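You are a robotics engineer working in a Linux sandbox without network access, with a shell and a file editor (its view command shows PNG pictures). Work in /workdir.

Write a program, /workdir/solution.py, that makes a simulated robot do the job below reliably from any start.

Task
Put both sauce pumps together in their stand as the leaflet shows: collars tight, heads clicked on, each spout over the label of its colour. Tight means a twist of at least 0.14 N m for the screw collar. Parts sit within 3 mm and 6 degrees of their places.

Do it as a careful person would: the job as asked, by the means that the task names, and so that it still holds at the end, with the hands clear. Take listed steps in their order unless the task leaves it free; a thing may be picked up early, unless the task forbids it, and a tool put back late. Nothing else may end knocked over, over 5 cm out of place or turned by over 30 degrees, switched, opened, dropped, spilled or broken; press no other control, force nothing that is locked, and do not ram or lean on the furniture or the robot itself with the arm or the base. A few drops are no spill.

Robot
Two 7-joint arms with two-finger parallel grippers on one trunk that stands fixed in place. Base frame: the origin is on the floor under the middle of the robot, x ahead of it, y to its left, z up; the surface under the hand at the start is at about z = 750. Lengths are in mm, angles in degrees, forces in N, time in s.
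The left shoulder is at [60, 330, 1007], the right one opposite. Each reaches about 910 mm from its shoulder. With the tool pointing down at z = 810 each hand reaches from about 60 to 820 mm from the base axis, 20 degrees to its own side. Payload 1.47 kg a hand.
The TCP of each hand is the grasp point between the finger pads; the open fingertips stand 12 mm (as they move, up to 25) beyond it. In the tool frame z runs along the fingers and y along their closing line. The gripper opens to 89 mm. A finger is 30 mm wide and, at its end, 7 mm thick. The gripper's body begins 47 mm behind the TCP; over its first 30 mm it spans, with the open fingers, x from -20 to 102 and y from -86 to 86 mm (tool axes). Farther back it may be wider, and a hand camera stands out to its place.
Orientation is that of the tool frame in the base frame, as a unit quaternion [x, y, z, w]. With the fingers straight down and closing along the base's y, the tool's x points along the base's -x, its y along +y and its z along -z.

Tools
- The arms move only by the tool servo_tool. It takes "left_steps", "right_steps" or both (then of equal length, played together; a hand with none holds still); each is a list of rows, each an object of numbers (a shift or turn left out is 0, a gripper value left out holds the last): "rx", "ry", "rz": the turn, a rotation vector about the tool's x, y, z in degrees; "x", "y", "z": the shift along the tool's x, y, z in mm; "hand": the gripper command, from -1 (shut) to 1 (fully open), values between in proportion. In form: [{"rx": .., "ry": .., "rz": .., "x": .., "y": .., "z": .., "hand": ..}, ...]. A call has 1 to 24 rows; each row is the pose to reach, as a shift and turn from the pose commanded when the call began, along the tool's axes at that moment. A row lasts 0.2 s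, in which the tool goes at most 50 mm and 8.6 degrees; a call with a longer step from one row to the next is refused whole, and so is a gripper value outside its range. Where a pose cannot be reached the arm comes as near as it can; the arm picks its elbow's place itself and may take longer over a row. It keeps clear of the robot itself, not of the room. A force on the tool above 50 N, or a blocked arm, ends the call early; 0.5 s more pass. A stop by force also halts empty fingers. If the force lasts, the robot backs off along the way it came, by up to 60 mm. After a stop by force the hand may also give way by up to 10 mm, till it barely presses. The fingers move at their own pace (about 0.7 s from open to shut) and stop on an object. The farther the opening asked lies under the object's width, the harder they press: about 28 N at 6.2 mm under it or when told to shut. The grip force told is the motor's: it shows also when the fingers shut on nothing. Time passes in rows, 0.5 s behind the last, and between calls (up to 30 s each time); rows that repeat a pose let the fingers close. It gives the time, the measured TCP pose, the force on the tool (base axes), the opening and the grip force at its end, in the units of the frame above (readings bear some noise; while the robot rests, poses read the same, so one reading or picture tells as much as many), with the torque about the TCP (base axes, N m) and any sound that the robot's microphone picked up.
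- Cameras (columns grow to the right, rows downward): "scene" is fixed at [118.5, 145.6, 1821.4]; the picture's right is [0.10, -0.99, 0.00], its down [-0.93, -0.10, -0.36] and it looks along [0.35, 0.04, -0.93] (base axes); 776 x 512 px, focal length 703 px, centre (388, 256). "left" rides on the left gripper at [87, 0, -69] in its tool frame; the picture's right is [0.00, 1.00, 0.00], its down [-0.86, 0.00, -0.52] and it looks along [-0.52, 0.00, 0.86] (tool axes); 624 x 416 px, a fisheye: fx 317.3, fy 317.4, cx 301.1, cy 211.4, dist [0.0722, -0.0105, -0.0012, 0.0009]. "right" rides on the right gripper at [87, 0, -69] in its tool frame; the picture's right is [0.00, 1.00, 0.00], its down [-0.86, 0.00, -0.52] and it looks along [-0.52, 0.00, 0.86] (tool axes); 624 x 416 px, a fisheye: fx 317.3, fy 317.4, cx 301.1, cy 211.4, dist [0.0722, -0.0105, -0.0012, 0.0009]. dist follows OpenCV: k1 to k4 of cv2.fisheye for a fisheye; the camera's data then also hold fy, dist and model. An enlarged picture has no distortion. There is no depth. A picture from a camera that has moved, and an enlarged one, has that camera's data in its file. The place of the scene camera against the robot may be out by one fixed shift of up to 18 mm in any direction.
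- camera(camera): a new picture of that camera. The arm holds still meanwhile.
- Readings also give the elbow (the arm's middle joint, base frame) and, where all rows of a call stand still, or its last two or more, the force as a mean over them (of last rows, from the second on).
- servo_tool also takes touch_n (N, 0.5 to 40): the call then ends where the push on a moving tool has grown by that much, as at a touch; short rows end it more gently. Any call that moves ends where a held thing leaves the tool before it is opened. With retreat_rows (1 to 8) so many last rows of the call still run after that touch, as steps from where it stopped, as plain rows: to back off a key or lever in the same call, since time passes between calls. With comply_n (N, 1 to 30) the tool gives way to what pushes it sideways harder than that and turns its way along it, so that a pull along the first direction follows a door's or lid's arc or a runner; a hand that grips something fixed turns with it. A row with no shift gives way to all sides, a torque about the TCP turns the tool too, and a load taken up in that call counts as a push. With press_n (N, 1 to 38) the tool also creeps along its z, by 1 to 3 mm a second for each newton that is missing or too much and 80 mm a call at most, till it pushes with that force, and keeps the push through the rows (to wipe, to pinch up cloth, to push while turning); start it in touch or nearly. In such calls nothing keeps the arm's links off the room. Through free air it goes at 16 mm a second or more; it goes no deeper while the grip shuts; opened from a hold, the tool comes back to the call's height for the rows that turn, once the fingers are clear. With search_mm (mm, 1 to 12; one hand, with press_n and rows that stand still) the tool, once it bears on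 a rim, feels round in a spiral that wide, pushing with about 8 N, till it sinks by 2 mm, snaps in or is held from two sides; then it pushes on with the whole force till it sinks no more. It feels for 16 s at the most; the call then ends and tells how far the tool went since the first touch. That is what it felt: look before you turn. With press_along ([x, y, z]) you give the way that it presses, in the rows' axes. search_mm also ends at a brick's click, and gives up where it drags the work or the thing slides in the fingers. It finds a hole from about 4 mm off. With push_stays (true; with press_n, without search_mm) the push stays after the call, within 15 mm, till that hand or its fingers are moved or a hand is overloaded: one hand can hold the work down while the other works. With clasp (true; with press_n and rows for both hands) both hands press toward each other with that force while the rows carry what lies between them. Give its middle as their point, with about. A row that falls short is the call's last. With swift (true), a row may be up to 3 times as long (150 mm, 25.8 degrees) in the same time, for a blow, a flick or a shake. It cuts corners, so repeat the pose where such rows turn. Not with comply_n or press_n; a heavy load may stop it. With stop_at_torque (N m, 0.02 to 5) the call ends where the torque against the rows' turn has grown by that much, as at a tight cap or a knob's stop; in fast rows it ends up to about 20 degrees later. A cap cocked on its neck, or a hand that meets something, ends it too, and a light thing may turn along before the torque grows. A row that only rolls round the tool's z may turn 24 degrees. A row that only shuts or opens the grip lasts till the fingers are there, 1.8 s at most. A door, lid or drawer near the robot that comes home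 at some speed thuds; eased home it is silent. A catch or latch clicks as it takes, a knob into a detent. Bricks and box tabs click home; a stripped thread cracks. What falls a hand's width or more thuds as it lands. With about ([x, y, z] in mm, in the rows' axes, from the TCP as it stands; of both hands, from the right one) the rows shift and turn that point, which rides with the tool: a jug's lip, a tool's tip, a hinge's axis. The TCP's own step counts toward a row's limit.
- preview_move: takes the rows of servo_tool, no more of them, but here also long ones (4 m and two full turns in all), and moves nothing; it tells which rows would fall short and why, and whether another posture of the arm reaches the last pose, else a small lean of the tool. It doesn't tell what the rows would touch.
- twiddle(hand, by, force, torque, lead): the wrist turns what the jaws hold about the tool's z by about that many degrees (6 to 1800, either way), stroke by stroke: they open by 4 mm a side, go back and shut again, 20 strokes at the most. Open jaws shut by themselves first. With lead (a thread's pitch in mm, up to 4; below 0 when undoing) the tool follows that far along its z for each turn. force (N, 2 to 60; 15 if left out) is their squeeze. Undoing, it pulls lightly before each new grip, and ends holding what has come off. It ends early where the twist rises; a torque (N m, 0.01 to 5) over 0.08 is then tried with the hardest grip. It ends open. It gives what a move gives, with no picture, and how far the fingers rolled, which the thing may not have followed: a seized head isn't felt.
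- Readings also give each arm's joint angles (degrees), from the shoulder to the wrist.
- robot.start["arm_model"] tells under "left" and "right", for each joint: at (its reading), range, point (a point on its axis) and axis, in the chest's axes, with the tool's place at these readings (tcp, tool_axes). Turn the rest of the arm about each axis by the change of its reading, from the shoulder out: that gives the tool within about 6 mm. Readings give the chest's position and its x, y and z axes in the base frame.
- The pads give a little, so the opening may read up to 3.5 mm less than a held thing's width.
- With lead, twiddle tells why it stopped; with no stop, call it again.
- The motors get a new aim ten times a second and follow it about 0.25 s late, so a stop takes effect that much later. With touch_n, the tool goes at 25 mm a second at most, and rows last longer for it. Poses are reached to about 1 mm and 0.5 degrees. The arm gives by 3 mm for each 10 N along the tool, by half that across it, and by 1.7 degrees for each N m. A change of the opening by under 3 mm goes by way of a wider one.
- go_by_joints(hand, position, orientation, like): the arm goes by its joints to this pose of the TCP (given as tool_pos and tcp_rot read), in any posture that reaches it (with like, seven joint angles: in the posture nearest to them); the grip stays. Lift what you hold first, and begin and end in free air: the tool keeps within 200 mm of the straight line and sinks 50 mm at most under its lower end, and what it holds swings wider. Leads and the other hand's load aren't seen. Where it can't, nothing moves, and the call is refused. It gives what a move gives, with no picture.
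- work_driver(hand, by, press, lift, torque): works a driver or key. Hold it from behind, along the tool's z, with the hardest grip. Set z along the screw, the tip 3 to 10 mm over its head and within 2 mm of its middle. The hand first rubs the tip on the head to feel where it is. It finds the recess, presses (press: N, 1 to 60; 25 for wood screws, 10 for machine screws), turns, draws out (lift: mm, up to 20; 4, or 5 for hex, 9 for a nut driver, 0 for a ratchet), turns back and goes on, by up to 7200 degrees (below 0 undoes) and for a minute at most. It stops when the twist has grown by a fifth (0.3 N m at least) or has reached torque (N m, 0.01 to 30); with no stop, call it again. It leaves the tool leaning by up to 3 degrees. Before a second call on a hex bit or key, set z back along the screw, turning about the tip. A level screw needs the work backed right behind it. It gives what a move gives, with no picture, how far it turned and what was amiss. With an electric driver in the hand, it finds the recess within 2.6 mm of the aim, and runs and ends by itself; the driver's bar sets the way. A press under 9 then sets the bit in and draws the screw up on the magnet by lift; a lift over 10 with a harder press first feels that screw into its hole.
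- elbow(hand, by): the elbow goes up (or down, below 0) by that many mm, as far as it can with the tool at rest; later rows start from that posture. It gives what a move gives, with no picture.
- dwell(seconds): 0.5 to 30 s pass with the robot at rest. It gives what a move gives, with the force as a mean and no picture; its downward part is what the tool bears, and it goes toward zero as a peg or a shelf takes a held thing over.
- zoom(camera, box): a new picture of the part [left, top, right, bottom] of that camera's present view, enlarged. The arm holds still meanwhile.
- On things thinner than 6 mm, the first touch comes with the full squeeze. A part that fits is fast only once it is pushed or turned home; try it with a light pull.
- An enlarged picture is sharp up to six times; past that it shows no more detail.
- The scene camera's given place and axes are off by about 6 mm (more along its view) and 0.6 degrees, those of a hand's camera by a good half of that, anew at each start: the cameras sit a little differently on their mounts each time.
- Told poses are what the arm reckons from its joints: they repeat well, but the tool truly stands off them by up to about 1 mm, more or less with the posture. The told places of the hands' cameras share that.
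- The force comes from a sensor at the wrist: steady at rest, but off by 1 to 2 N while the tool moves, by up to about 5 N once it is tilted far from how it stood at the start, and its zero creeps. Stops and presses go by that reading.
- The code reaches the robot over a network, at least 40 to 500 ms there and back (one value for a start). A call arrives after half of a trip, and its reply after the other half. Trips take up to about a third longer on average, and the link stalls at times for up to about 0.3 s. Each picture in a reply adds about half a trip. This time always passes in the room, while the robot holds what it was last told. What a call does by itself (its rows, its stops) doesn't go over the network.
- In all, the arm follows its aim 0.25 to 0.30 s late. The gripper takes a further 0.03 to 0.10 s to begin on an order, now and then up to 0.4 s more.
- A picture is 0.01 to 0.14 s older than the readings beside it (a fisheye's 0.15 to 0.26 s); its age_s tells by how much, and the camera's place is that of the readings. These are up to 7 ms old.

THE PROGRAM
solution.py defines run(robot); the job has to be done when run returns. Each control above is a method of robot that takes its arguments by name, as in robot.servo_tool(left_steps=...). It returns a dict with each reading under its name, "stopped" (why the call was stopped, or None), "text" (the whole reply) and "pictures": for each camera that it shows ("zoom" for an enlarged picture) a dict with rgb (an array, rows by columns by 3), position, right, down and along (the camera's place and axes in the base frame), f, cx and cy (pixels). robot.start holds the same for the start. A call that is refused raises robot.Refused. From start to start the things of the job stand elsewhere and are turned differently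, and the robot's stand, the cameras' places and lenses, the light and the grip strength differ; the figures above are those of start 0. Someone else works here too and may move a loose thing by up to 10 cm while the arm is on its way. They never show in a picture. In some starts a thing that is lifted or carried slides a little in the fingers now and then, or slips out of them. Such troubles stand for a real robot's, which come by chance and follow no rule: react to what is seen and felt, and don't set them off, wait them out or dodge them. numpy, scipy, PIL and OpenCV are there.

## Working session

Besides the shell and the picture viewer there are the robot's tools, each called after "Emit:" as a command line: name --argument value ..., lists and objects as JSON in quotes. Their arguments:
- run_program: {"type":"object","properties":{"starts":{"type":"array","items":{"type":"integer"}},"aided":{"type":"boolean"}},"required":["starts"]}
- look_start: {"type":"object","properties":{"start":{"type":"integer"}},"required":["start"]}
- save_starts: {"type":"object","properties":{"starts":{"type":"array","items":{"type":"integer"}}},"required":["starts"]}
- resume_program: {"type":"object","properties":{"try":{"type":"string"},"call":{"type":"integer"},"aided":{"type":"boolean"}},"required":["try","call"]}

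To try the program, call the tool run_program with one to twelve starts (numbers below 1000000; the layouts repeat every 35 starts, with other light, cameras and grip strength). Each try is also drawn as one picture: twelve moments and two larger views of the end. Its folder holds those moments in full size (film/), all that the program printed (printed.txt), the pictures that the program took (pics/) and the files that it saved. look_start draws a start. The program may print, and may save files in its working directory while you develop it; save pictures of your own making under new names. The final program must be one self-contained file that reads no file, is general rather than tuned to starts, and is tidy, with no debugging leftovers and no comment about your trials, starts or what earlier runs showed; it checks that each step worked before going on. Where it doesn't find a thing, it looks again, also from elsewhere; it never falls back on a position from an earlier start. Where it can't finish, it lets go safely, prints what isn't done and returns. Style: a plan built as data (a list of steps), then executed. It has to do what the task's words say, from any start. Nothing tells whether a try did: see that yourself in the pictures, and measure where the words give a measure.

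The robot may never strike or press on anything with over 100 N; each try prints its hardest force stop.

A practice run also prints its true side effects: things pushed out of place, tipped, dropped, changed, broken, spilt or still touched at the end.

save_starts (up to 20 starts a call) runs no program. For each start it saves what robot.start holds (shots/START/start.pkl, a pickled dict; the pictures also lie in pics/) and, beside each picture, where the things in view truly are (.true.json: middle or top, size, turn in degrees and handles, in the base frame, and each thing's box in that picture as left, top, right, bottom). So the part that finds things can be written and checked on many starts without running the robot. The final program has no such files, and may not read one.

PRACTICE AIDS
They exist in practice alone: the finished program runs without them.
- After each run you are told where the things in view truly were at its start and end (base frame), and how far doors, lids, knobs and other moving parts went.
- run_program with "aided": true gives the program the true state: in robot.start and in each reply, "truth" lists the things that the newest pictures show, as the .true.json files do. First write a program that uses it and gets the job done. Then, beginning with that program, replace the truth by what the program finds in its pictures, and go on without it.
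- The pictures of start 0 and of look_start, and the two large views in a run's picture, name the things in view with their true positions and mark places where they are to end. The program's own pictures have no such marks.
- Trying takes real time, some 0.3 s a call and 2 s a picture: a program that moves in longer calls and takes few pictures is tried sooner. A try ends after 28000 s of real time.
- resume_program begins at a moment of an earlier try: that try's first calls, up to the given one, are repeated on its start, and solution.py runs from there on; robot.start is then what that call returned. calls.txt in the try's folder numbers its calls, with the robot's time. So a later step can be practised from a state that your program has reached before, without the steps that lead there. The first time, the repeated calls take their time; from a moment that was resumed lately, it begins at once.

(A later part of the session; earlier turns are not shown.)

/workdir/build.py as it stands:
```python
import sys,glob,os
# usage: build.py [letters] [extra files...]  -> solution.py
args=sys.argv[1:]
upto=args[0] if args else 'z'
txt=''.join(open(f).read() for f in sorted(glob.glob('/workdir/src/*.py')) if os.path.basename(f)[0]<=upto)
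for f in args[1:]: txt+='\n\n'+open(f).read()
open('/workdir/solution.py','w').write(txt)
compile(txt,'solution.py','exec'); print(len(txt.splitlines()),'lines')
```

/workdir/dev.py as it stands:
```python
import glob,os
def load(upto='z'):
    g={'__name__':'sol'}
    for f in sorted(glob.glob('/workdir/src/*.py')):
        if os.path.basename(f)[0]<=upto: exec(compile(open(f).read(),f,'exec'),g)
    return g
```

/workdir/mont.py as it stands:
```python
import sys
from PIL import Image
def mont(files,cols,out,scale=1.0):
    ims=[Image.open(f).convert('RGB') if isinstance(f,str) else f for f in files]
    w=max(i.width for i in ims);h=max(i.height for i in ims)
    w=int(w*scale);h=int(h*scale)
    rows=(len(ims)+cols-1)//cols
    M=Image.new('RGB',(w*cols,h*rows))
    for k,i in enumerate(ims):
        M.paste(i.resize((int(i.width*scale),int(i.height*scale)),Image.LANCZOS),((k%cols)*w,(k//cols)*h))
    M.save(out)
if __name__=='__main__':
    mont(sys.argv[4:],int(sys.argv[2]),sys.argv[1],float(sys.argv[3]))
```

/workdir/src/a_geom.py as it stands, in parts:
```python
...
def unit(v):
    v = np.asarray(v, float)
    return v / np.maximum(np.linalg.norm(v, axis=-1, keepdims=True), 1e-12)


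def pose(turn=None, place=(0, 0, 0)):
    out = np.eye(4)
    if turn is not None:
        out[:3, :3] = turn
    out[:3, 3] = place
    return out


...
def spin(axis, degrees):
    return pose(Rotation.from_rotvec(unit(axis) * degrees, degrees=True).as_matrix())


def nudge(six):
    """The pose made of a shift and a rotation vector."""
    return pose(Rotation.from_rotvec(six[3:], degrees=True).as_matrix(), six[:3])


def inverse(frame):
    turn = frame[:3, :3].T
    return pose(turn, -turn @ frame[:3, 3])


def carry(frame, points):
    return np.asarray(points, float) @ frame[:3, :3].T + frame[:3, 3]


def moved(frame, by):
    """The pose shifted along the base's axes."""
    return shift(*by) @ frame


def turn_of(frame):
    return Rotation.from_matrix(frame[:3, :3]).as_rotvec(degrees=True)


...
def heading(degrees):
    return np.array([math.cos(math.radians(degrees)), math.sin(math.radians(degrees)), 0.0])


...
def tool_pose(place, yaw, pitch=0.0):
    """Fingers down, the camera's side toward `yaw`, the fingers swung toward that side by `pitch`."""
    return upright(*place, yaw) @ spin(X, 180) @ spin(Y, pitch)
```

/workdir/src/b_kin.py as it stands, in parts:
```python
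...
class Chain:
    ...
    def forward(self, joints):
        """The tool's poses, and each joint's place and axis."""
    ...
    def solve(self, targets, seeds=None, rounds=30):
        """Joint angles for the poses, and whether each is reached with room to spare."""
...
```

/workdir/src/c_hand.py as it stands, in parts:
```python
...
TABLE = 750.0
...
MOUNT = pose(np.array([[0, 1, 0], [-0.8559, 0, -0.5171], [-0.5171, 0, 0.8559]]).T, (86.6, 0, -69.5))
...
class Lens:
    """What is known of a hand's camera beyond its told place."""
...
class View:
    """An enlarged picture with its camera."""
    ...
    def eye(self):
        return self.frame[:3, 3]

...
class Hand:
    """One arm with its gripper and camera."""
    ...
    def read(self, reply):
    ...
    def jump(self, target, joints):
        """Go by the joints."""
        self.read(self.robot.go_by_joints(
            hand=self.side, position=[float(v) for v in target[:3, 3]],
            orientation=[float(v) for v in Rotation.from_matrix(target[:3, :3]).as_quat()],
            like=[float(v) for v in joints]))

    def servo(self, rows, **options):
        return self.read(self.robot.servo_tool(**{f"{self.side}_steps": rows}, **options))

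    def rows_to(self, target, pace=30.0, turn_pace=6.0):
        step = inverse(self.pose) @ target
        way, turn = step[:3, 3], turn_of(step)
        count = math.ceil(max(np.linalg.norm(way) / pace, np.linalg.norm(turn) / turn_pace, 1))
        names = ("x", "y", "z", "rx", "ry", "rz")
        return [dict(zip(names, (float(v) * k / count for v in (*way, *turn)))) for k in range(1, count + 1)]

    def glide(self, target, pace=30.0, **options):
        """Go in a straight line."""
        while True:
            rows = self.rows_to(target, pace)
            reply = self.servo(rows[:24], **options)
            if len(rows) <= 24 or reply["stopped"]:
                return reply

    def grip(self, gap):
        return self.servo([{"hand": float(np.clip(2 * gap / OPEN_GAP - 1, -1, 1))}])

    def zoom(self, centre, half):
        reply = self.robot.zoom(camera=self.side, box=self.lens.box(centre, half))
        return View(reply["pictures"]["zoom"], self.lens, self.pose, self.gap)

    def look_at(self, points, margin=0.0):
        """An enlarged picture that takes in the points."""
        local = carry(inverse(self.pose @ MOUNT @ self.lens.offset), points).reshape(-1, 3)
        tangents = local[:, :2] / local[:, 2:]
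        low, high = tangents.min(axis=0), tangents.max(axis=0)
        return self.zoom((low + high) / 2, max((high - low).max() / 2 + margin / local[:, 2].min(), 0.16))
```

View /workdir/v/a.png

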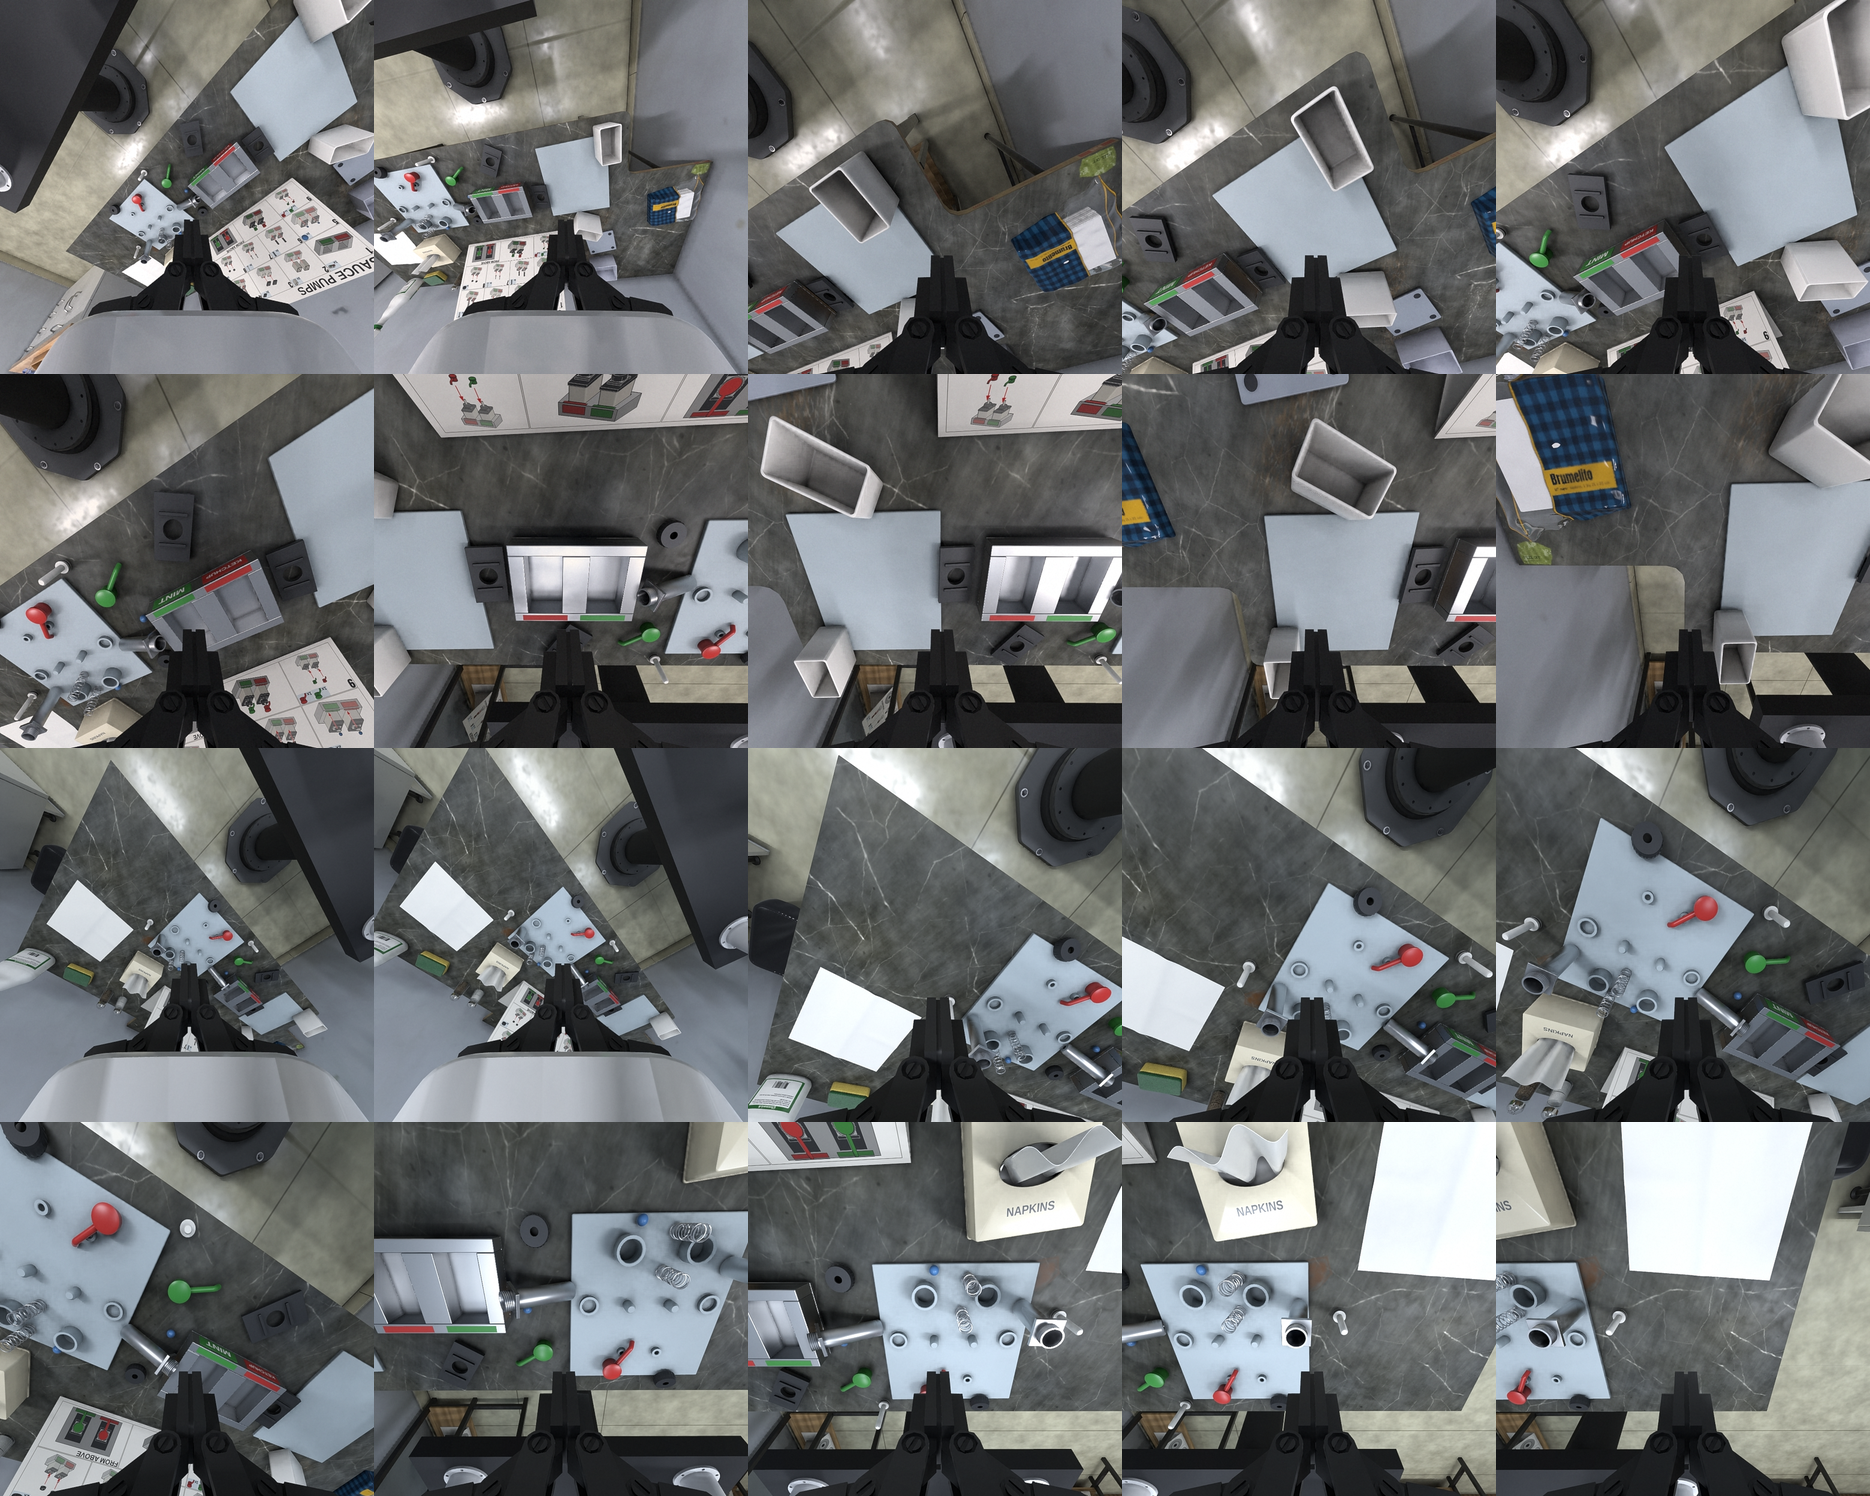

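```bash
cd /workdir
cat > t_cal.py <<'E'
import dev,pickle,time,sys
globals().update(dev.load())
np.set_printoptions(precision=2,suppress=True,linewidth=200)
def loadviews(run,name='views.pkl'):
    R=pickle.load(open(f'runs/{run}/{name}','rb'))
    st=pickle.load(open('shots/0/start.pkl','rb'))
    lens={s:Lens(st['pictures'][s]) for s in ('left','right')}
    out=[]
    for r in R:
        v=View.__new__(View); v.__dict__.update(r); v.lens=lens[r['side']]; out.append(v)
    return out,lens
def plane_map(view,corner,z,step=1.0):
    inv=inverse(view.frame); P=view.matrix@inv[:3]
    return P@np.array([[step,0,corner[0]],[0,step,corner[1]],[0,0,z],[0,0,1]])
def free_mask(view):
    poly=np.array([[-.08,.07],[.08,.07],[.16,.15],[.16,.3],[.3,.36],[.75,.62],[3,.62],[3,9],[-3,9],[-3,.62],[-.75,.62],[-.3,.36],[-.16,.3],[-.16,.15]])
    px=poly*view.matrix[0,0]+view.matrix[:2,2]
    m=np.full(view.rgb.shape[:2],255,np.uint8); cv2.fillPoly(m,[px.astype(np.int32)],0); return m
def warp(img,H,size):
    return cv2.warpPerspective(img,H,size,flags=cv2.INTER_LINEAR|cv2.WARP_INVERSE_MAP)
def calibrate(views,lens,verbose=True):
    for search in (16,4):
        eyes=np.array([v.eye for v in views]); corner=eyes.min(0)[:2]-350; size=tuple(int(a) for a in eyes.max(0)[:2]+350-corner)
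        maps=[]
        gx,gy=np.meshgrid(corner[0]+np.arange(size[0]),corner[1]+np.arange(size[1]))
        for v in views:
            H=plane_map(v,corner,TABLE); g=warp(cv2.cvtColor(v.rgb,cv2.COLOR_RGB2GRAY).astype('f4'),H,size)
            ok=(warp(free_mask(v),H,size)==255)&(np.hypot(gx-v.eye[0],gy-v.eye[1])<1.1*(v.eye[2]-TABLE))
            s=cv2.GaussianBlur(g,(0,0),4)
            hp=(cv2.GaussianBlur(g,(0,0),1.2)-s)/(s+10)
            ok&=cv2.dilate((np.abs(s-np.median(s[ok&(s<130)]))>35).astype('u1'),np.ones((9,9)))==0
            maps.append((hp,cv2.erode(ok.astype('u1'),np.ones((41,41)))>0,H))
        pairs=[]
        h=20
        for i,j in itertools.combinations(range(len(views)),2):
            both=maps[i][1]&maps[j][1]
            for y,x in np.argwhere(both[40:-40:24,40:-40:24])*24+40:
                res=cv2.matchTemplate(maps[j][0][y-h-search:y+h+search+1,x-h-search:x+h+search+1],maps[i][0][y-h:y+h+1,x-h:x+h+1],cv2.TM_CCOEFF_NORMED)
                _,best,_,(a,b)=cv2.minMaxLoc(res)
                if best<0.6 or min(a,b)<1 or max(a,b)>=2*search: continue
                r=res[b-1:b+2,a-1:a+2]
                Hs=np.array([[r[1,0]+r[1,2]-2*r[1,1],(r[0,0]+r[2,2]-r[0,2]-r[2,0])/4],[0,r[0,1]+r[2,1]-2*r[1,1]]]);Hs[1,0]=Hs[0,1]
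                if np.linalg.eigvalsh(Hs).max()>-0.02: continue
                d=-np.linalg.solve(Hs,[(r[1,2]-r[1,0])/2,(r[2,1]-r[0,1])/2])+[a-search,b-search]
                ra=np.linalg.solve(views[i].matrix,maps[i][2]@[x,y,1]); rb=np.linalg.solve(views[j].matrix,maps[j][2]@[x+d[0],y+d[1],1])
                pairs.append((i,j,*ra/ra[2],*rb/rb[2]))
        pairs=np.array(pairs); I,J=pairs[:,:2].T.astype(int)
        told=np.array([v.told for v in views])
        def resid(p):
            F=told@nudge(p[:6])
            def hit(k,r):
                d=np.einsum('nij,nj->ni',F[k,:3,:3],r); e=F[k,:3,3]
                return e[:,:2]+d[:,:2]*((TABLE-e[:,2])/d[:,2])[:,None]
            return (hit(I,pairs[:,2:5])-hit(J,pairs[:,5:8])).ravel()
        fit=optimize.least_squares(lambda p:np.r_[resid(p),p[:6]*[.1,.1,.1,1,1,1]],np.zeros(6),loss='soft_l1',f_scale=0.5)
        lens.offset=nudge(fit.x); r=resid(fit.x).reshape(-1,2)
        if verbose: print(len(pairs),fit.x,'before',np.median(np.abs(resid(np.zeros(6)))).round(2),'after',np.median(np.abs(r)).round(2),np.percentile(np.abs(r),90).round(2), 'in tool',MOUNT[:3,:3]@fit.x[:3])
    return I,J,r
if __name__=='__main__':
  for run in ['007_start2','007_start14','007_start20']:
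    V,lens=loadviews(run)
    for s in lens:
        t0=time.time(); vs=[v for v in V if v.side==s]
        I,J,r=calibrate(vs,lens[s]); print(run,s,time.time()-t0)
        if run.endswith('14'):
            print(' '.join('%d-%d:%d%s'%(i,j,((I==i)&(J==j)).sum(),np.median(r[(I==i)&(J==j)],0)) for i,j in sorted(set(zip(I,J))) if ((I==i)&(J==j)).sum()>5))
E
python3 t_cal.py
```

```text
(no output)
```

```bash
cd /workdir && sed -i "s/    return g$/    g.pop('__name__')\n    return g/" dev.py && sed -i "s/g={'__name__':'sol'}/g={'__name__':'__main__'}/" dev.py && python3 t_cal.py
```

```text
563 [ 2.96 -0.26  4.11 -0.03 -0.33 -0.32] before 1.13 after 0.26 0.63 in tool [-1.9   2.96  3.65]
519 [ 2.94 -0.24  4.03 -0.03 -0.32 -0.32] before 1.11 after 0.24 0.6 in tool [-1.88  2.94  3.57]
007_start2 left 2.075244665145874
1327 [-0.57  0.98 -4.36  0.06 -0.   -0.28] before 1.55 after 0.22 0.65 in tool [ 1.41 -0.57 -4.24]
1412 [-0.54  0.96 -4.37  0.05 -0.   -0.28] before 1.58 after 0.22 0.65 in tool [ 1.44 -0.54 -4.24]
007_start2 right 2.4320411682128906
585 [-3.52 -2.27 -5.06 -0.34 -0.12 -0.16] before 2.5 after 0.52 1.18 in tool [ 4.56 -3.52 -3.16]
612 [-3.55 -2.21 -5.05 -0.33 -0.12 -0.16] before 2.72 after 0.54 1.13 in tool [ 4.5  -3.55 -3.18]
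007_start14 left 1.5905883312225342
0-1:31[0.29 0.17] 0-3:10[ 0.4  -0.68] 0-4:18[ 0.11 -0.08] 0-5:26[0.83 0.42] 0-6:27[-0.25  0.8 ] 0-7:16[-0.67  0.6 ] 0-8:8[ 0.3  -1.77] 1-2:23[-0.06  0.02] 1-3:33[ 0.25 -0.68] 1-4:21[-0.32  0.39] 1-5:28[0.36 0.2 ] 1-6:15[-0.27  0.56] 1-7:10[-0.73  0.72] 1-8:46[ 0.81 -1.1 ] 1-9:39[ 0.24 -0.  ] 2-3:17[ 0.33 -0.74] 2-8:22[ 0.79 -1.02] 2-9:24[0.07 0.05] 3-4:10[-0.25  0.55] 3-5:10[0.55 1.03] 3-8:31[ 0.4  -0.35] 3-9:25[-0.21  0.68] 4-5:19[0.84 0.33] 5-6:6[-1.63  0.52] 6-7:22[-0.45  0.  ] 6-8:6[ 0.59 -2.51] 7-8:9[ 0.98 -2.22] 8-9:39[-0.42  1.07]
1075 [-0.28  3.94 -5.36 -0.01 -0.25  0.08] before 1.66 after 0.21 0.72 in tool [-0.61 -0.28 -6.63]
1165 [-0.3   3.87 -5.5  -0.02 -0.24  0.08] before 1.75 after 0.19 0.68 in tool [-0.47 -0.3  -6.7 ]
007_start14 right 1.9254043102264404
0-1:120[ 0.1 -0.6] 0-2:97[ 0.01 -0.2 ] 0-3:78[-0.   -0.02] 0-4:19[0.11 0.67] 0-8:56[-0.01 -0.06] 0-9:55[-0.1  -0.38] 1-2:95[-0.05  0.38] 1-3:78[-0.15  0.6 ] 1-4:19[-0.13  1.24] 1-7:6[-0.3   0.87] 1-8:56[-0.11  0.56] 1-9:54[-0.16  0.18] 2-3:74[-0.04  0.13] 2-4:12[-0.01  0.47] 2-8:49[-0.07  0.04] 2-9:54[-0.13 -0.21] 3-4:12[0.11 0.81] 3-8:50[-0.   -0.01] 3-9:43[ 0.04 -0.32] 4-5:9[-0.07 -2.55] 4-9:8[-0.01 -0.68] 5-6:15[2.17 2.99] 5-7:9[2.03 3.08] 6-7:12[-0.19  0.11] 7-8:6[ 0.26 -0.86] 8-9:34[-0.24 -0.25]
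458 [-3.8   1.57 -0.76 -0.22  0.61  0.47] before 3.51 after 0.66 2.03 in tool [-0.95 -3.8  -1.46]
463 [-3.73  1.73 -0.61 -0.2   0.61  0.47] before 3.68 after 0.59 1.83 in tool [-1.17 -3.73 -1.42]
007_start20 left 2.1542985439300537
438 [-2.62  4.45  2.    0.32  0.07  0.61] before 2.96 after 0.6 1.73 in tool [-4.84 -2.62 -0.59]
422 [-2.96  4.8   1.91  0.37  0.13  0.65] before 2.95 after 0.6 1.7 in tool [-5.1  -2.96 -0.85]
007_start20 right 1.696868658065796
```

```bash
cd /workdir && cat > exp/common.py <<'E'
import pickle,time
np.set_printoptions(precision=2,suppress=True,linewidth=200)
def tip(gap): return 12+math.sqrt(55**2-(gap/2-8.9)**2)-42.04
REC=[]
def keep(tag,h,v,**k):
    REC.append(dict(tag=tag,side=h.side,rgb=v.rgb,told=v.told,matrix=v.matrix,tool=v.tool,gap=v.gap,joints=h.joints,**k))
def save(): pickle.dump(REC,open('views.pkl','wb'))
def settle(h,s=0.5): return h.read(h.robot.dwell(seconds=s))
def go(h,T):
    q,ok=h.chain.solve(T)
    if not ok[0]: return False
    h.jump(T,q[0]); settle(h); return True
def park(h):
    sg=1 if h.side=='left' else -1
    go(h,tool_pose(h.chain.shoulder+330*heading(sg*55)+[0,0,130],sg*55-sg*90))
def camera_at(h,eye,target):
    z=unit(np.array(target,float)-eye); out=[]
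    for roll in (0,30,-30,60,-60,90,-90,180):
        x=unit(np.cross(-Z,z)); C=pose(np.array([x,np.cross(z,x),z]).T,eye)@spin(Z,roll)
        if go(h,C@inverse(MOUNT)): return True
    print('no camera pose',eye); return False
def say(tag,h,r=None):
    print(tag,h.pose[:3,3],'F',h.force,'M',h.moment,'gap',h.gap,'sq',h.squeeze,'' if r is None else ('| stopped: %s |'%r['stopped'], [l for l in r['text'].split('\n') if not l.startswith(('left_','right_','chest','left joints','right joints'))]))
E
cat > exp/show.py <<'E'
def run(robot):
  try:
    H={s:Hand(robot,s) for s in ('left','right')}
    L,R=H['left'],H['right']
    for h in H.values():
        T=h.pose.copy(); T[2,3]=1120
        rows=h.rows_to(T); rows[0]['hand']=-1
        h.servo(rows)
    for h in H.values(): park(h)
    T=tool_pose((700,300,1000),0); q,ok=L.chain.solve(T); L.jump(T,q[0]); print('jump',L.pose[:3,3],L.joints)
    for k in range(4):
        v=L.zoom((0,-.2),.8); keep('settle',L,v); print(v.told[:3,3],turn_of(v.told))
    for k in range(2):
        settle(L); print(L.pose[:3,3],L.joints,(inverse(L.pose)@v.told)[:3,3])
    for h,sg in ((L,1),(R,-1)):
        for (x,y,yaw) in ((450,350,150),(450,200,150),(450,50,150),(650,150,0),(650,350,0),(520,450,90),(520,150,-90)):
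            go(h,tool_pose((x,y*sg if sg>0 else -y-50,1000),yaw*sg)); keep('survey',h,h.zoom((0,-.2),.8))
        park(h)
    C=np.array([470,0,1050.])
    go(L,tool_pose(C,90))
    camera_at(R,C+[0,-330,70],C+[0,0,70])
    for yaw in (90,0):
        go(L,tool_pose(C,yaw))
        for gap in (88.7,52,20,0):
            L.grip(gap); settle(L); keep('grip',R,R.look_at([C+[0,0,60]],130),other=L.pose,ogap=L.gap)
            if yaw==90: keep('own',L,L.zoom((0,0.1),.8))
    def show(h,o,name,p,yaw,w,ground,up,size,mid):
        sg=1 if h is L else -1
        park(o)
        z=ground+up+tip(w)
        go(h,tool_pose((*p,1000),yaw)); h.grip(w+24)
        T=tool_pose((*p,z),yaw)
        h.glide(moved(T,(0,0,100))); keep('pre '+name,h,h.look_at([[*p,ground+size/2]],size*.6+15))
        h.glide(moved(T,(0,0,20))); r=h.glide(T,touch_n=6); say(name+' down',h,r)
        r=h.grip(w-6); say('grip',h,r)
        h.glide(tool_pose((*p,1000),yaw)); settle(h); say('up',h)
        keep('held '+name,h,h.look_at([carry(h.pose,[0,0,z-ground-mid])],size*.6))
        centre=C+[0,0,ground+mid-z]
        go(h,tool_pose(C,0))
        for dz,yaws in ((0,(0,90*sg)),(-130,(0,)),):
            camera_at(o,centre+[0,-230*sg,dz],centre)
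            for y2 in yaws:
                go(h,tool_pose(C,y2+(90*sg if dz else 0))); keep('show '+name,o,o.look_at([centre],size*.62),other=h.pose,ogap=h.gap)
        park(o)
        go(h,tool_pose((*p,1000),yaw)); h.glide(moved(T,(0,0,15))); r=h.glide(moved(T,(0,0,-1)),touch_n=3); say('put',h,r)
        h.grip(w+24); h.glide(tool_pose((*p,1000),yaw))
    show(L,R,'jar',(703,465),4,52,758,66,110,44)
    show(L,R,'lid',(593,436),13,54,758,9,100,9)
    show(L,R,'barrel',(590,-63),62,28,758,95,106,53)
    show(L,R,'spring',(514,74),-20,19,750,45,62,31)
    show(L,R,'plunger',(538,173),90,9,750,50,68,34)
    show(L,R,'collar',(472,-83),100,38,752,6,45,10)
    show(R,L,'head',(571+23*math.cos(math.radians(145)),-318+23*math.sin(math.radians(145))),-35,30,750,10,100,12)
  finally: save()
E
python3 build.py c exp/common.py exp/show.py
```

```text
360 lines
```

Emit:
run_program --starts '[2]' --aided true

```text
start 2: the program crashed; ended at 115 s after 62 calls; force stops 0; side effects: none; picture: runs/008_start2/film.png
truly, at the start (base frame, mm): pump stand middle [656.0, 205.0, 774.0], turned -97.0 degrees; sauce jar middle [729.0, 576.0, 800.0], turned -52.0 degrees; jar lid middle [598.0, 541.0, 767.0], turned 105.0 degrees; pump barrel middle [590.0, -63.0, 811.0], turned -28.0 degrees; valve ball middle [476.0, -155.0, 757.0], turned 75.0 degrees; pump spring middle [514.0, 74.0, 781.0], turned -9.0 degrees; pump plunger middle [538.0, 173.0, 784.0], turned -105.0 degrees; sauce jar middle [703.0, 465.0, 802.0], turned -86.0 degrees; jar lid middle [593.0, 436.0, 767.0], turned -77.0 degrees; pump barrel middle [783.0, -350.0, 766.0], turned 5.0 degrees; valve ball middle [764.0, -81.0, 757.0], turned -24.0 degrees; pump spring middle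 [646.0, 56.0, 781.0], turned -100.0 degrees; pump plunger middle [655.0, -284.0, 758.0], turned 176.0 degrees; screw collar middle [784.0, 190.0, 758.0], turned 81.0 degrees; red pump head middle [571.0, -318.0, 762.0], turned 55.0 degrees; screw collar middle [472.0, -83.0, 762.0], turned 120.0 degrees
truly, at the end (base frame, mm): pump stand middle [656.0, 205.0, 774.0], turned -97.0 degrees; sauce jar middle [729.0, 576.0, 800.0], turned -52.0 degrees; jar lid middle [598.0, 541.0, 767.0], turned 105.0 degrees; pump barrel middle [590.0, -63.0, 811.0], turned -28.0 degrees; valve ball middle [476.0, -155.0, 757.0], turned 75.0 degrees; pump spring middle [514.0, 74.0, 781.0], turned -9.0 degrees; pump plunger middle [538.0, 173.0, 784.0], turned -105.0 degrees; sauce jar middle [703.0, 465.0, 802.0], turned -86.0 degrees; jar lid middle [593.0, 436.0, 767.0], turned -77.0 degrees; pump barrel middle [783.0, -350.0, 766.0], turned 5.0 degrees; valve ball middle [764.0, -81.0, 757.0], turned -24.0 degrees; pump spring middle [646.0, 56.0, 781.0], turned -100.0 degrees; pump plunger middle [655.0, -284.0, 758.0], turned 176.0 degrees; screw collar middle [784.0, 190.0, 758.0], turned 81.0 degrees; red pump head middle [571.0, -318.0, 762.0], turned 55.0 degrees; screw collar middle [472.0, -83.0, 762.0], turned 120.0 degrees
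jump [700.7 299.6 999.2] [ 2.7 36.3  0.  61.   0.1 82.7  2.9]
[ 787.1  299.9 1070.8] [ 109.82 -109.62  -30.24]
[ 786.9  300.1 1070.4] [ 109.79 -109.6   -30.27]
[ 786.9  300.1 1070.4] [ 109.79 -109.6   -30.28]
[ 786.9  300.1 1070.4] [ 109.78 -109.6   -30.28]
[ 699.9  299.9 1000.3] [ 2.6 35.9  0.1 61.4  0.1 82.6  2.8] [ 87.14   0.29 -69.93]
[ 699.9  299.9 1000.3] [ 2.6 35.9  0.1 61.4  0.1 82.6  2.8] [ 87.14   0.29 -69.93]
Traceback (most recent call last):
  File "solution.py", line 327, in run
    camera_at(R,C+[0,-330,70],C+[0,0,70])
    ~~~~~~~~~^^^^^^^^^^^^^^^^^^^^^^^^^^^^
  File "solution.py", line 301, in camera_at
    if go(h,C@inverse(MOUNT)): return True
       ~~^^^^^^^^^^^^^^^^^^^^
  File "solution.py", line 293, in go
    h.jump(T,q[0]); settle(h); return True
    ~~~~~~^^^^^^^^
  File "solution.py", line 244, in jump
    self.read(self.robot.go_by_joints(
              ~~~~~~~~~~~~~~~~~~~~~~~^
Refused: it found no way there; nothing moved
```

```bash
cd /workdir && python3 - <<'E'
s=open('exp/common.py').read()
s=s.replace("""    h.jump(T,q[0]); settle(h); return True
""","""    try: hop(h,T,q[0],2)
    except h.robot.Refused as e:
        print('refused',T[:3,3],q[0],e); return False
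    settle(h); return True
def hop(h,T,q,depth):
    try: h.jump(T,q)
    except h.robot.Refused:
        print('  split',h.joints,q)
        if not depth: raise
        m=(h.joints+q)/2; Tm=h.chain.forward(m)[0][0]
        if Tm[2,3]<950: raise
        hop(h,Tm,m,depth-1); hop(h,T,q,depth-1)
""")
open('exp/common.py','w').write(s)
E
python3 build.py c exp/common.py exp/show.py
```

```text
371 lines
```

Emit:
run_program --starts '[2]' --aided true

```text
start 2: the program ran to its end; ended at 610 s after 402 calls; force stops 2, the hardest at 50 N; side effects: none; picture: runs/009_start2/film.png
truly, at the start (base frame, mm): pump stand middle [656.0, 205.0, 774.0], turned -97.0 degrees; sauce jar middle [729.0, 576.0, 800.0], turned -52.0 degrees; jar lid middle [598.0, 541.0, 767.0], turned 105.0 degrees; pump barrel middle [590.0, -63.0, 811.0], turned -28.0 degrees; valve ball middle [476.0, -155.0, 757.0], turned 75.0 degrees; pump spring middle [514.0, 74.0, 781.0], turned -9.0 degrees; pump plunger middle [538.0, 173.0, 784.0], turned -105.0 degrees; sauce jar middle [703.0, 465.0, 802.0], turned -86.0 degrees; jar lid middle [593.0, 436.0, 767.0], turned -77.0 degrees; pump barrel middle [783.0, -350.0, 766.0], turned 5.0 degrees; valve ball middle [764.0, -81.0, 757.0], turned -24.0 degrees; pump spring middle [646.0, 56.0, 781.0], turned -100.0 degrees; pump plunger middle [655.0, -284.0, 758.0], turned 176.0 degrees; screw collar middle [784.0, 190.0, 758.0], turned 81.0 degrees; red pump head middle [571.0, -318.0, 762.0], turned 55.0 degrees; screw collar middle [472.0, -83.0, 762.0], turned 120.0 degrees
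truly, at the end (base frame, mm): pump stand middle [656.0, 205.0, 774.0], turned -97.0 degrees; sauce jar middle [729.0, 576.0, 800.0], turned -52.0 degrees; jar lid middle [598.0, 541.0, 767.0], turned 105.0 degrees; pump barrel middle [590.0, -63.0, 811.0], turned -27.0 degrees; valve ball middle [476.0, -155.0, 757.0], turned 75.0 degrees; pump spring middle [514.0, 74.0, 781.0], turned -10.0 degrees; pump plunger middle [538.0, 172.0, 784.0], turned -104.0 degrees; sauce jar middle [703.0, 466.0, 802.0], turned -86.0 degrees; jar lid middle [594.0, 435.0, 767.0], turned -77.0 degrees; pump barrel middle [783.0, -350.0, 766.0], turned 5.0 degrees; valve ball middle [764.0, -81.0, 757.0], turned -24.0 degrees; pump spring middle [646.0, 56.0, 781.0], turned -100.0 degrees; pump plunger middle [655.0, -284.0, 758.0], turned 176.0 degrees; screw collar middle [784.0, 190.0, 758.0], turned 81.0 degrees; red pump head middle [571.0, -319.0, 762.0], turned 55.0 degrees; screw collar middle [471.0, -83.0, 762.0], turned 120.0 degrees
he commanded pose now lies on the row's line, as far along as the tool got"])
head down [ 551.9 -304.6  784.2] F [-0.7 -0.3  0. ] M [ 0.05 -0.1  -0.01] gap 54.3 sq 0.0 ('| stopped: None |', ['clock: 557.2', 'hardest press of base, trunk or arm so far: 75 N', 'stops so far: 13, the hardest at 50 N'])
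grip [ 552.  -304.6  784.3] F [-0.7 -0.1  0. ] M [ 0.01 -0.1   0.  ] gap 32.9 sq 23.2 ('| stopped: None |', ['clock: 559.0', 'hardest press of base, trunk or arm so far: 75 N', 'stops so far: 13, the hardest at 50 N'])
up [ 551.  -305.3 1000.1] F [-0.8 -0.3  0.1] M [ 0.05 -0.1   0.  ] gap 32.9 sq 23.3 
  split [-53.3 -26.7  -1.3 114.3  -0.4  92.5 -89.2] [  -6.36   33.2    -0.18  128.63   94.69  121.53 -158.69]
  split [ -31.5    3.3    1.   121.3   47.   107.  -123.7] [  -6.36   33.2    -0.18  128.63   94.69  121.53 -158.69]
  split [ -19.7   18.     1.3  124.9   70.6  113.9 -140.9] [  -6.36   33.2    -0.18  128.63   94.69  121.53 -158.69]
refused [470.   125.73 989.2 ] [  -6.36   33.2    -0.18  128.63   94.69  121.53 -158.69] it found no way there; nothing moved
  split [ -19.7   18.     1.3  124.9   70.6  113.9 -140.9] [ -62.86   77.19   70.19  115.44   42.34   74.4  -160.64]
refused [489.09 125.73 994.31] [ -62.86   77.19   70.19  115.44   42.34   74.4  -160.64] it found no way there; nothing moved
  split [ -19.7   18.     1.3  124.9   70.6  113.9 -140.9] [  -6.41   19.61    0.06  147.18  106.5   113.49 -131.81]
  split [  -7.3   19.7    0.9  147.1  106.3  113.4 -131.8] [ -51.63   96.64   52.43  110.05   57.04   94.47 -160.59]
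refused [470.   120.44 915.44] [ -51.63   96.64   52.43  110.05   57.04   94.47 -160.59] it found no way there; nothing moved
  split [  -7.3   19.7    0.9  147.1  106.3  113.4 -131.8] [   0.47   59.14    2.12  127.66  108.07  145.17 -143.95]
  split [  -7.3   19.7    0.9  147.1  106.3  113.4 -131.8] [  -3.42   39.42    1.51  137.38  107.19  129.28 -137.88]
put [ 551.1 -305.4  784.5] F [-0.8 -0.2 -0.2] M [ 0.01 -0.1   0.  ] gap 32.9 sq 24.0 ("| stopped: stopped in row 1 (right hand): the force on the tool changed by as much as was asked; the commanded pose now lies on the row's line, as far along as the tool got |", ['clock: 605.7', 'the left wrist leant on something, up to 9 N', 'hardest press of base, trunk or arm so far: 75 N', 'stops so far: 14, the hardest at 50 N', "stopped in row 1 (right hand): the force on the tool changed by as much as was asked; the commanded pose now lies on the row's line, as far along as the tool got"])
```

```bash
cd /workdir; cut -c1-330 runs/009_start2/printed.txt | sed 's/the commanded pose now lies on the row.s line, as far along as the tool got//g; s/the force on the tool changed by as much as was asked/touch/g' | head -90 | tail -n +8 | cut -c1-250; python3 - <<'E'
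import pickle
from PIL import Image,ImageDraw
from mont import mont
R=pickle.load(open('runs/009_start2/views.pkl','rb'))
def m(rs,out,cols,sc):
    ims=[]
    for k,r in rs:
        im=Image.fromarray(r['rgb']); ImageDraw.Draw(im).text((5,5),f"{k} {r['tag']}",fill=(255,255,0),font_size=24); ims.append(im)
    mont(ims,cols,out,sc)
m([(k,r) for k,r in enumerate(R) if r['tag'] in('grip','own')],'v/a.png',4,0.6)
m([(k,r) for k,r in enumerate(R) if r['tag'].split()[0] in('pre','held','show')],'v/b.png',5,0.5)
E
```

```text
  split [-52.9 -27.   -1.4 114.5  -0.6  92.2 -89.2] [ -21.14   20.35    0.38  129.35   89.82  126.75 -143.89]
  split [ -34.3   -3.4   -3.2  122.1   44.5  109.3 -116.3] [ -21.14   20.35    0.38  129.35   89.82  126.75 -143.89]
  split [ -29.9    8.4    0.8  125.8   67.   117.8 -130.1] [ -21.14   20.35    0.38  129.35   89.82  126.75 -143.89]
refused [ 470.   -225.73 1081.82] [ -21.14   20.35    0.38  129.35   89.82  126.75 -143.89] it found no way there; nothing moved
  split [ -29.9    8.4    0.8  125.8   67.   117.8 -130.1] [ -23.79    3.8     0.12  147.2    97.91  116.33 -113.53]
jar down [703.3 464.7 845.8] F [ 0.6 -0.2 -0.1] M [0.03 0.08 0.01] gap 76.4 sq 0.1 ('| stopped: None |', ['clock: 182.5'])
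grip [703.3 464.6 845.7] F [ 0.5 -0.3 -0.1] M [0.05 0.06 0.  ] gap 52.1 sq 14.3 ('| stopped: None |', ['clock: 184.5'])
up [701.9 465.1 999.7] F [ 0.4 -0.1 -1.2] M [0.01 0.05 0.  ] gap 52.1 sq 14.0 
  split [-51.9 -26.7  -2.3 114.3  -0.9  92.5 -89. ] [  -5.18   37.09   -1.4   126.81   93.84  122.34 -161.07]
  split [ -30.7    5.4    0.2  120.6   46.3  107.5 -125.1] [  -5.18   37.09   -1.4   126.81   93.84  122.34 -161.07]
  split [ -19.1   21.4    0.6  123.4   69.6  114.9 -142.8] [  -5.18   37.09   -1.4   126.81   93.84  122.34 -161.07]
refused [ 470.   -125.73  967.58] [  -5.18   37.09   -1.4   126.81   93.84  122.34 -161.07] it found no way there; nothing moved
  split [ -19.1   21.4    0.6  123.4   69.6  114.9 -142.8] [  -6.66   24.36    0.14  145.42  105.    114.32 -134.98]
  split [  -7.9   24.5    1.1  145.3  104.4  114.1 -135.2] [ -50.38   99.15   50.99  106.67   55.39   95.9  -160.51]
refused [ 470.   -120.44  893.83] [ -50.38   99.15   50.99  106.67   55.39   95.9  -160.51] it found no way there; nothing moved
  split [  -7.9   24.5    1.1  145.3  104.4  114.1 -135.2] [  -0.11   63.49    2.49  124.13  106.24  144.96 -145.56]
refused [ 450.91 -122.96  898.28] [  -0.11   63.49    2.49  124.13  106.24  144.96 -145.56] it found no way there; nothing moved
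put [703.4 465.4 848.2] F [ 0.8 -0.3  0.6] M [0.02 0.16 0.01] gap 52.1 sq 14.4 ("| stopped: stopped in row 1 (left hand): touch;  |", ['clock: 233.7', "stopped in row 1 (left hand): the force on the tool cha
lid down [592.8 436.  788.4] F [ 0.5 -0.5  0. ] M [0.06 0.08 0.02] gap 78.5 sq 0.0 ('| stopped: None |', ['clock: 250.8'])
grip [592.9 436.  788.8] F [ 0.5 -0.6  0. ] M [0.07 0.09 0.02] gap 54.0 sq 13.8 ('| stopped: None |', ['clock: 252.8'])
up [593.3 436.2 999.8] F [ 0.7 -0.7 -0.6] M [0.1  0.1  0.01] gap 54.0 sq 14.5 
  split [-52.7 -26.7  -1.7 114.3  -0.6  92.5 -89.3] [  -6.35   33.08   -0.15  128.65   94.75  121.51 -158.59]
  split [ -31.     3.2    0.6  121.5   47.   107.  -124. ] [  -6.35   33.08   -0.15  128.65   94.75  121.51 -158.59]
  split [ -19.2   18.2    0.9  124.9   70.6  114.  -141.1] [  -6.35   33.08   -0.15  128.65   94.75  121.51 -158.59]
refused [ 470.   -125.73  989.92] [  -6.35   33.08   -0.15  128.65   94.75  121.51 -158.59] it found no way there; nothing moved
  split [ -19.2   18.2    0.9  124.9   70.6  114.  -141.1] [  -6.36   19.46    0.06  147.2   106.58  113.45 -131.68]
  split [  -7.1   19.2    0.7  147.3  106.3  113.  -131.7] [ -51.59   96.5    52.46  110.11   57.16   94.49 -160.6 ]
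refused [ 470.   -120.44  916.17] [ -51.59   96.5    52.46  110.11   57.16   94.49 -160.6 ] it found no way there; nothing moved
  split [  -7.1   19.2    0.7  147.3  106.3  113.  -131.7] [   0.51   58.98    2.11  127.74  108.17  145.16 -143.86]
put [593.3 435.1 789. ] F [ 0.8 -0.5  1.5] M [0.05 0.1  0.  ] gap 54.0 sq 14.3 ('| stopped: None |', ['clock: 298.1', 'the right wrist leant on something, up to 8 N', 'stops so far: 1, the hardest at 50 N'])
barrel down [589.8 -63.4 877.7] F [ 0.2 -0.3 -0.2] M [0.02 0.03 0.01] gap 52.4 sq 0.0 ('| stopped: None |', ['clock: 317.0', 'the right wrist leant on something, up to 15 N', 'hardest press of base, trunk or arm so far: 75 N', 'stops so far: 2, the h
grip [589.5 -63.6 878.6] F [ 0.7  0.1 -0.3] M [-0.04  0.07  0.  ] gap 26.8 sq 14.0 ('| stopped: None |', ['clock: 319.0', 'the right wrist leant on something, up to 15 N', 'hardest press of base, trunk or arm so far: 75 N', 'stops so far: 2, the hard
up [590.4 -62.6 999.1] F [ 0.6 -0.5 -1.7] M [0.06 0.08 0.  ] gap 26.8 sq 14.7 
  split [ -16.7   50.1   13.3  128.8   89.8  125.7 -147. ] [ -48.93  101.67   49.55  102.89   53.97   97.65 -160.45]
refused [ 470.   -120.44  871.34] [ -48.93  101.67   49.55  102.89   53.97   97.65 -160.45] it found no way there; nothing moved
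put [590.1 -63.1 878.4] F [ 0.4 -0.3  0.2] M [0.09 0.08 0.  ] gap 26.8 sq 13.7 ("| stopped: stopped in row 1 (left hand): touch;  |", ['clock: 354.0', 'the right wrist leant on something, up to 15 N', 'harde
spring down [514.1  74.  820. ] F [ 0.3 -0.4 -0.6] M [0.05 0.04 0.01] gap 43.5 sq 0.0 ('| stopped: None |', ['clock: 372.3', 'hardest press of base, trunk or arm so far: 75 N', 'stops so far: 5, the hardest at 50 N'])
grip [513.9  74.2 819.8] F [ 0.6 -0.4 -0.4] M [0.04 0.09 0.  ] gap 19.2 sq 13.8 ('| stopped: None |', ['clock: 374.5', 'hardest press of base, trunk or arm so far: 75 N', 'stops so far: 5, the hardest at 50 N'])
up [ 513.5   73.  1000.3] F [ 0.5 -0.2 -0.3] M [0.01 0.07 0.  ] gap 19.2 sq 14.0 
  split [-53.3 -26.9  -1.2 114.5  -0.6  92.3 -89.5] [  -5.66   36.13   -0.89  127.26   93.96  122.03 -160.51]
  split [ -31.8    4.5    1.5  120.9   46.5  106.9 -124.7] [  -5.66   36.13   -0.89  127.26   93.96  122.03 -160.51]
  split [ -19.    20.6    0.7  123.8   70.   114.5 -142.5] [  -5.66   36.13   -0.89  127.26   93.96  122.03 -160.51]
refused [ 470.   -125.73  972.86] [  -5.66   36.13   -0.89  127.26   93.96  122.03 -160.51] it found no way there; nothing moved
  split [ -19.    20.6    0.7  123.8   70.   114.5 -142.5] [  -6.59   23.2     0.12  145.87  105.37  114.13 -134.22]
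  split [  -7.5   23.2    1.   145.9  105.3  113.8 -134.5] [ -50.69   98.54   51.34  107.51   55.78   95.54 -160.53]
refused [ 470.   -120.44  899.11] [ -50.69   98.54   51.34  107.51   55.78   95.54 -160.53] it found no way there; nothing moved
  split [  -7.5   23.2    1.   145.9  105.3  113.8 -134.5] [   0.04   62.43    2.4   125.    106.67  145.02 -145.19]
  split [  -7.5   23.2    1.   145.9  105.3  113.8 -134.5] [  -3.73   42.82    1.7   135.45  105.99  129.41 -139.85]
put [514.1  73.6 820.2] F [ 0.4 -0.5  2.1] M [-0.07  0.05  0.01] gap 19.2 sq 14.3 ('| stopped: None |', ['clock: 420.4', 'hardest press of base, trunk or arm so far: 75 N', 'stops so far: 6, the hardest at 50 N'])
plunger down [537.5 173.4 823.9] F [ 0.2 -0.4 -0.4] M [0.04 0.02 0.01] gap 33.2 sq 0.1 ('| stopped: None |', ['clock: 438.0', 'the right wrist leant on something, up to 9 N', 'hardest press of base, trunk or arm so far: 75 N', 'stops so far: 7, the h
grip [537.7 173.4 824.4] F [0.7 0.  1.7] M [ 0.05 -0.03  0.02] gap 10.1 sq 16.8 ('| stopped: None |', ['clock: 440.1', 'the right wrist leant on something, up to 9 N', 'hardest press of base, trunk or arm so far: 75 N', 'stops so far: 7, the hardest 
up [538.6 172.5 999.9] F [ 0.2 -0.2 -0.4] M [0.01 0.03 0.01] gap 10.1 sq 16.4 
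put [538.  172.6 824.3] F [ 0.3 -0.2  0. ] M [0.03 0.04 0.03] gap 10.1 sq 16.9 ("| stopped: stopped in row 1 (left hand): touch;  |", ['clock: 474.8', 'the right wrist leant on something, up to 8 N', 'hardes
collar down [474.  -81.7 794.4] F [ 0.1  0.7 -0.9] M [-0.05  0.    0.01] gap 61.9 sq 0.0 ("| stopped: stopped in row 1 (left hand): touch (hand on the other arm);  |", ['clock: 491.9', 'hardest press of base
grip [474.5 -82.2 795.2] F [ 0.2 -0.2 -0.1] M [0.   0.02 0.02] gap 31.9 sq 0.0 ('| stopped: None |', ['clock: 493.4', 'hardest press of base, trunk or arm so far: 75 N', 'stops so far: 11, the hardest at 50 N'])
up [471.6 -82.4 999.9] F [ 0.  -0.2 -0.1] M [0.02 0.01 0.02] gap 31.9 sq 0.0 
  split [  -4.5   32.9   -2.   128.8   95.5  122.5 -158.3] [ -51.68   96.28   52.58  110.38   57.33   94.38 -160.61]
refused [ 470.   -120.44  918.04] [ -51.68   96.28   52.58  110.38   57.33   94.38 -160.61] it found no way there; nothing moved
  split [  -4.5   32.9   -2.   128.8   95.5  122.5 -158.3] [   0.56   58.6     2.08  128.04  108.35  145.17 -143.7 ]
put [473.  -84.1 790.7] F [0.1 0.  0.7] M [0.04 0.05 0.02] gap 31.9 sq 0.2 ("| stopped: stopped in row 1 (left hand): touch;  |", ['clock: 534.6', 'hardest press of base, trunk or arm so far: 75 N', 'stops s
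head down [ 551.9 -304.6  784.2] F [-0.7 -0.3  0. ] M [ 0.05 -0.1  -0.01] gap 54.3 sq 0.0 ('| stopped: None |', ['clock: 557.2', 'hardest press of base, trunk or arm so far: 75 N', 'stops so far: 13, the hardest at 50 N'])
grip [ 552.  -304.6  784.3] F [-0.7 -0.1  0. ] M [ 0.01 -0.1   0.  ] gap 32.9 sq 23.2 ('| stopped: None |', ['clock: 559.0', 'hardest press of base, trunk or arm so far: 75 N', 'stops so far: 13, the hardest at 50 N'])
up [ 551.  -305.3 1000.1] F [-0.8 -0.3  0.1] M [ 0.05 -0.1   0.  ] gap 32.9 sq 23.3 
  split [-53.3 -26.7  -1.3 114.3  -0.4  92.5 -89.2] [  -6.36   33.2    -0.18  128.63   94.69  121.53 -158.69]
  split [ -31.5    3.3    1.   121.3   47.   107.  -123.7] [  -6.36   33.2    -0.18  128.63   94.69  121.53 -158.69]
  split [ -19.7   18.     1.3  124.9   70.6  113.9 -140.9] [  -6.36   33.2    -0.18  128.63   94.69  121.53 -158.69]
refused [470.   125.73 989.2 ] [  -6.36   33.2    -0.18  128.63   94.69  121.53 -158.69] it found no way there; nothing moved
  split [ -19.7   18.     1.3  124.9   70.6  113.9 -140.9] [ -62.86   77.19   70.19  115.44   42.34   74.4  -160.64]
refused [489.09 125.73 994.31] [ -62.86   77.19   70.19  115.44   42.34   74.4  -160.64] it found no way there; nothing moved
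  split [ -19.7   18.     1.3  124.9   70.6  113.9 -140.9] [  -6.41   19.61    0.06  147.18  106.5   113.49 -131.81]
  split [  -7.3   19.7    0.9  147.1  106.3  113.4 -131.8] [ -51.63   96.64   52.43  110.05   57.04   94.47 -160.59]
refused [470.   120.44 915.44] [ -51.63   96.64   52.43  110.05   57.04   94.47 -160.59] it found no way there; nothing moved
  split [  -7.3   19.7    0.9  147.1  106.3  113.4 -131.8] [   0.47   59.14    2.12  127.66  108.07  145.17 -143.95]
  split [  -7.3   19.7    0.9  147.1  106.3  113.4 -131.8] [  -3.42   39.42    1.51  137.38  107.19  129.28 -137.88]
put [ 551.1 -305.4  784.5] F [-0.8 -0.2 -0.2] M [ 0.01 -0.1   0.  ] gap 32.9 sq 24.0 ("| stopped: stopped in row 1 (right hand): touch;  |", ['clock: 605.7', 'the left wrist leant on something, up to 9 N', '
```

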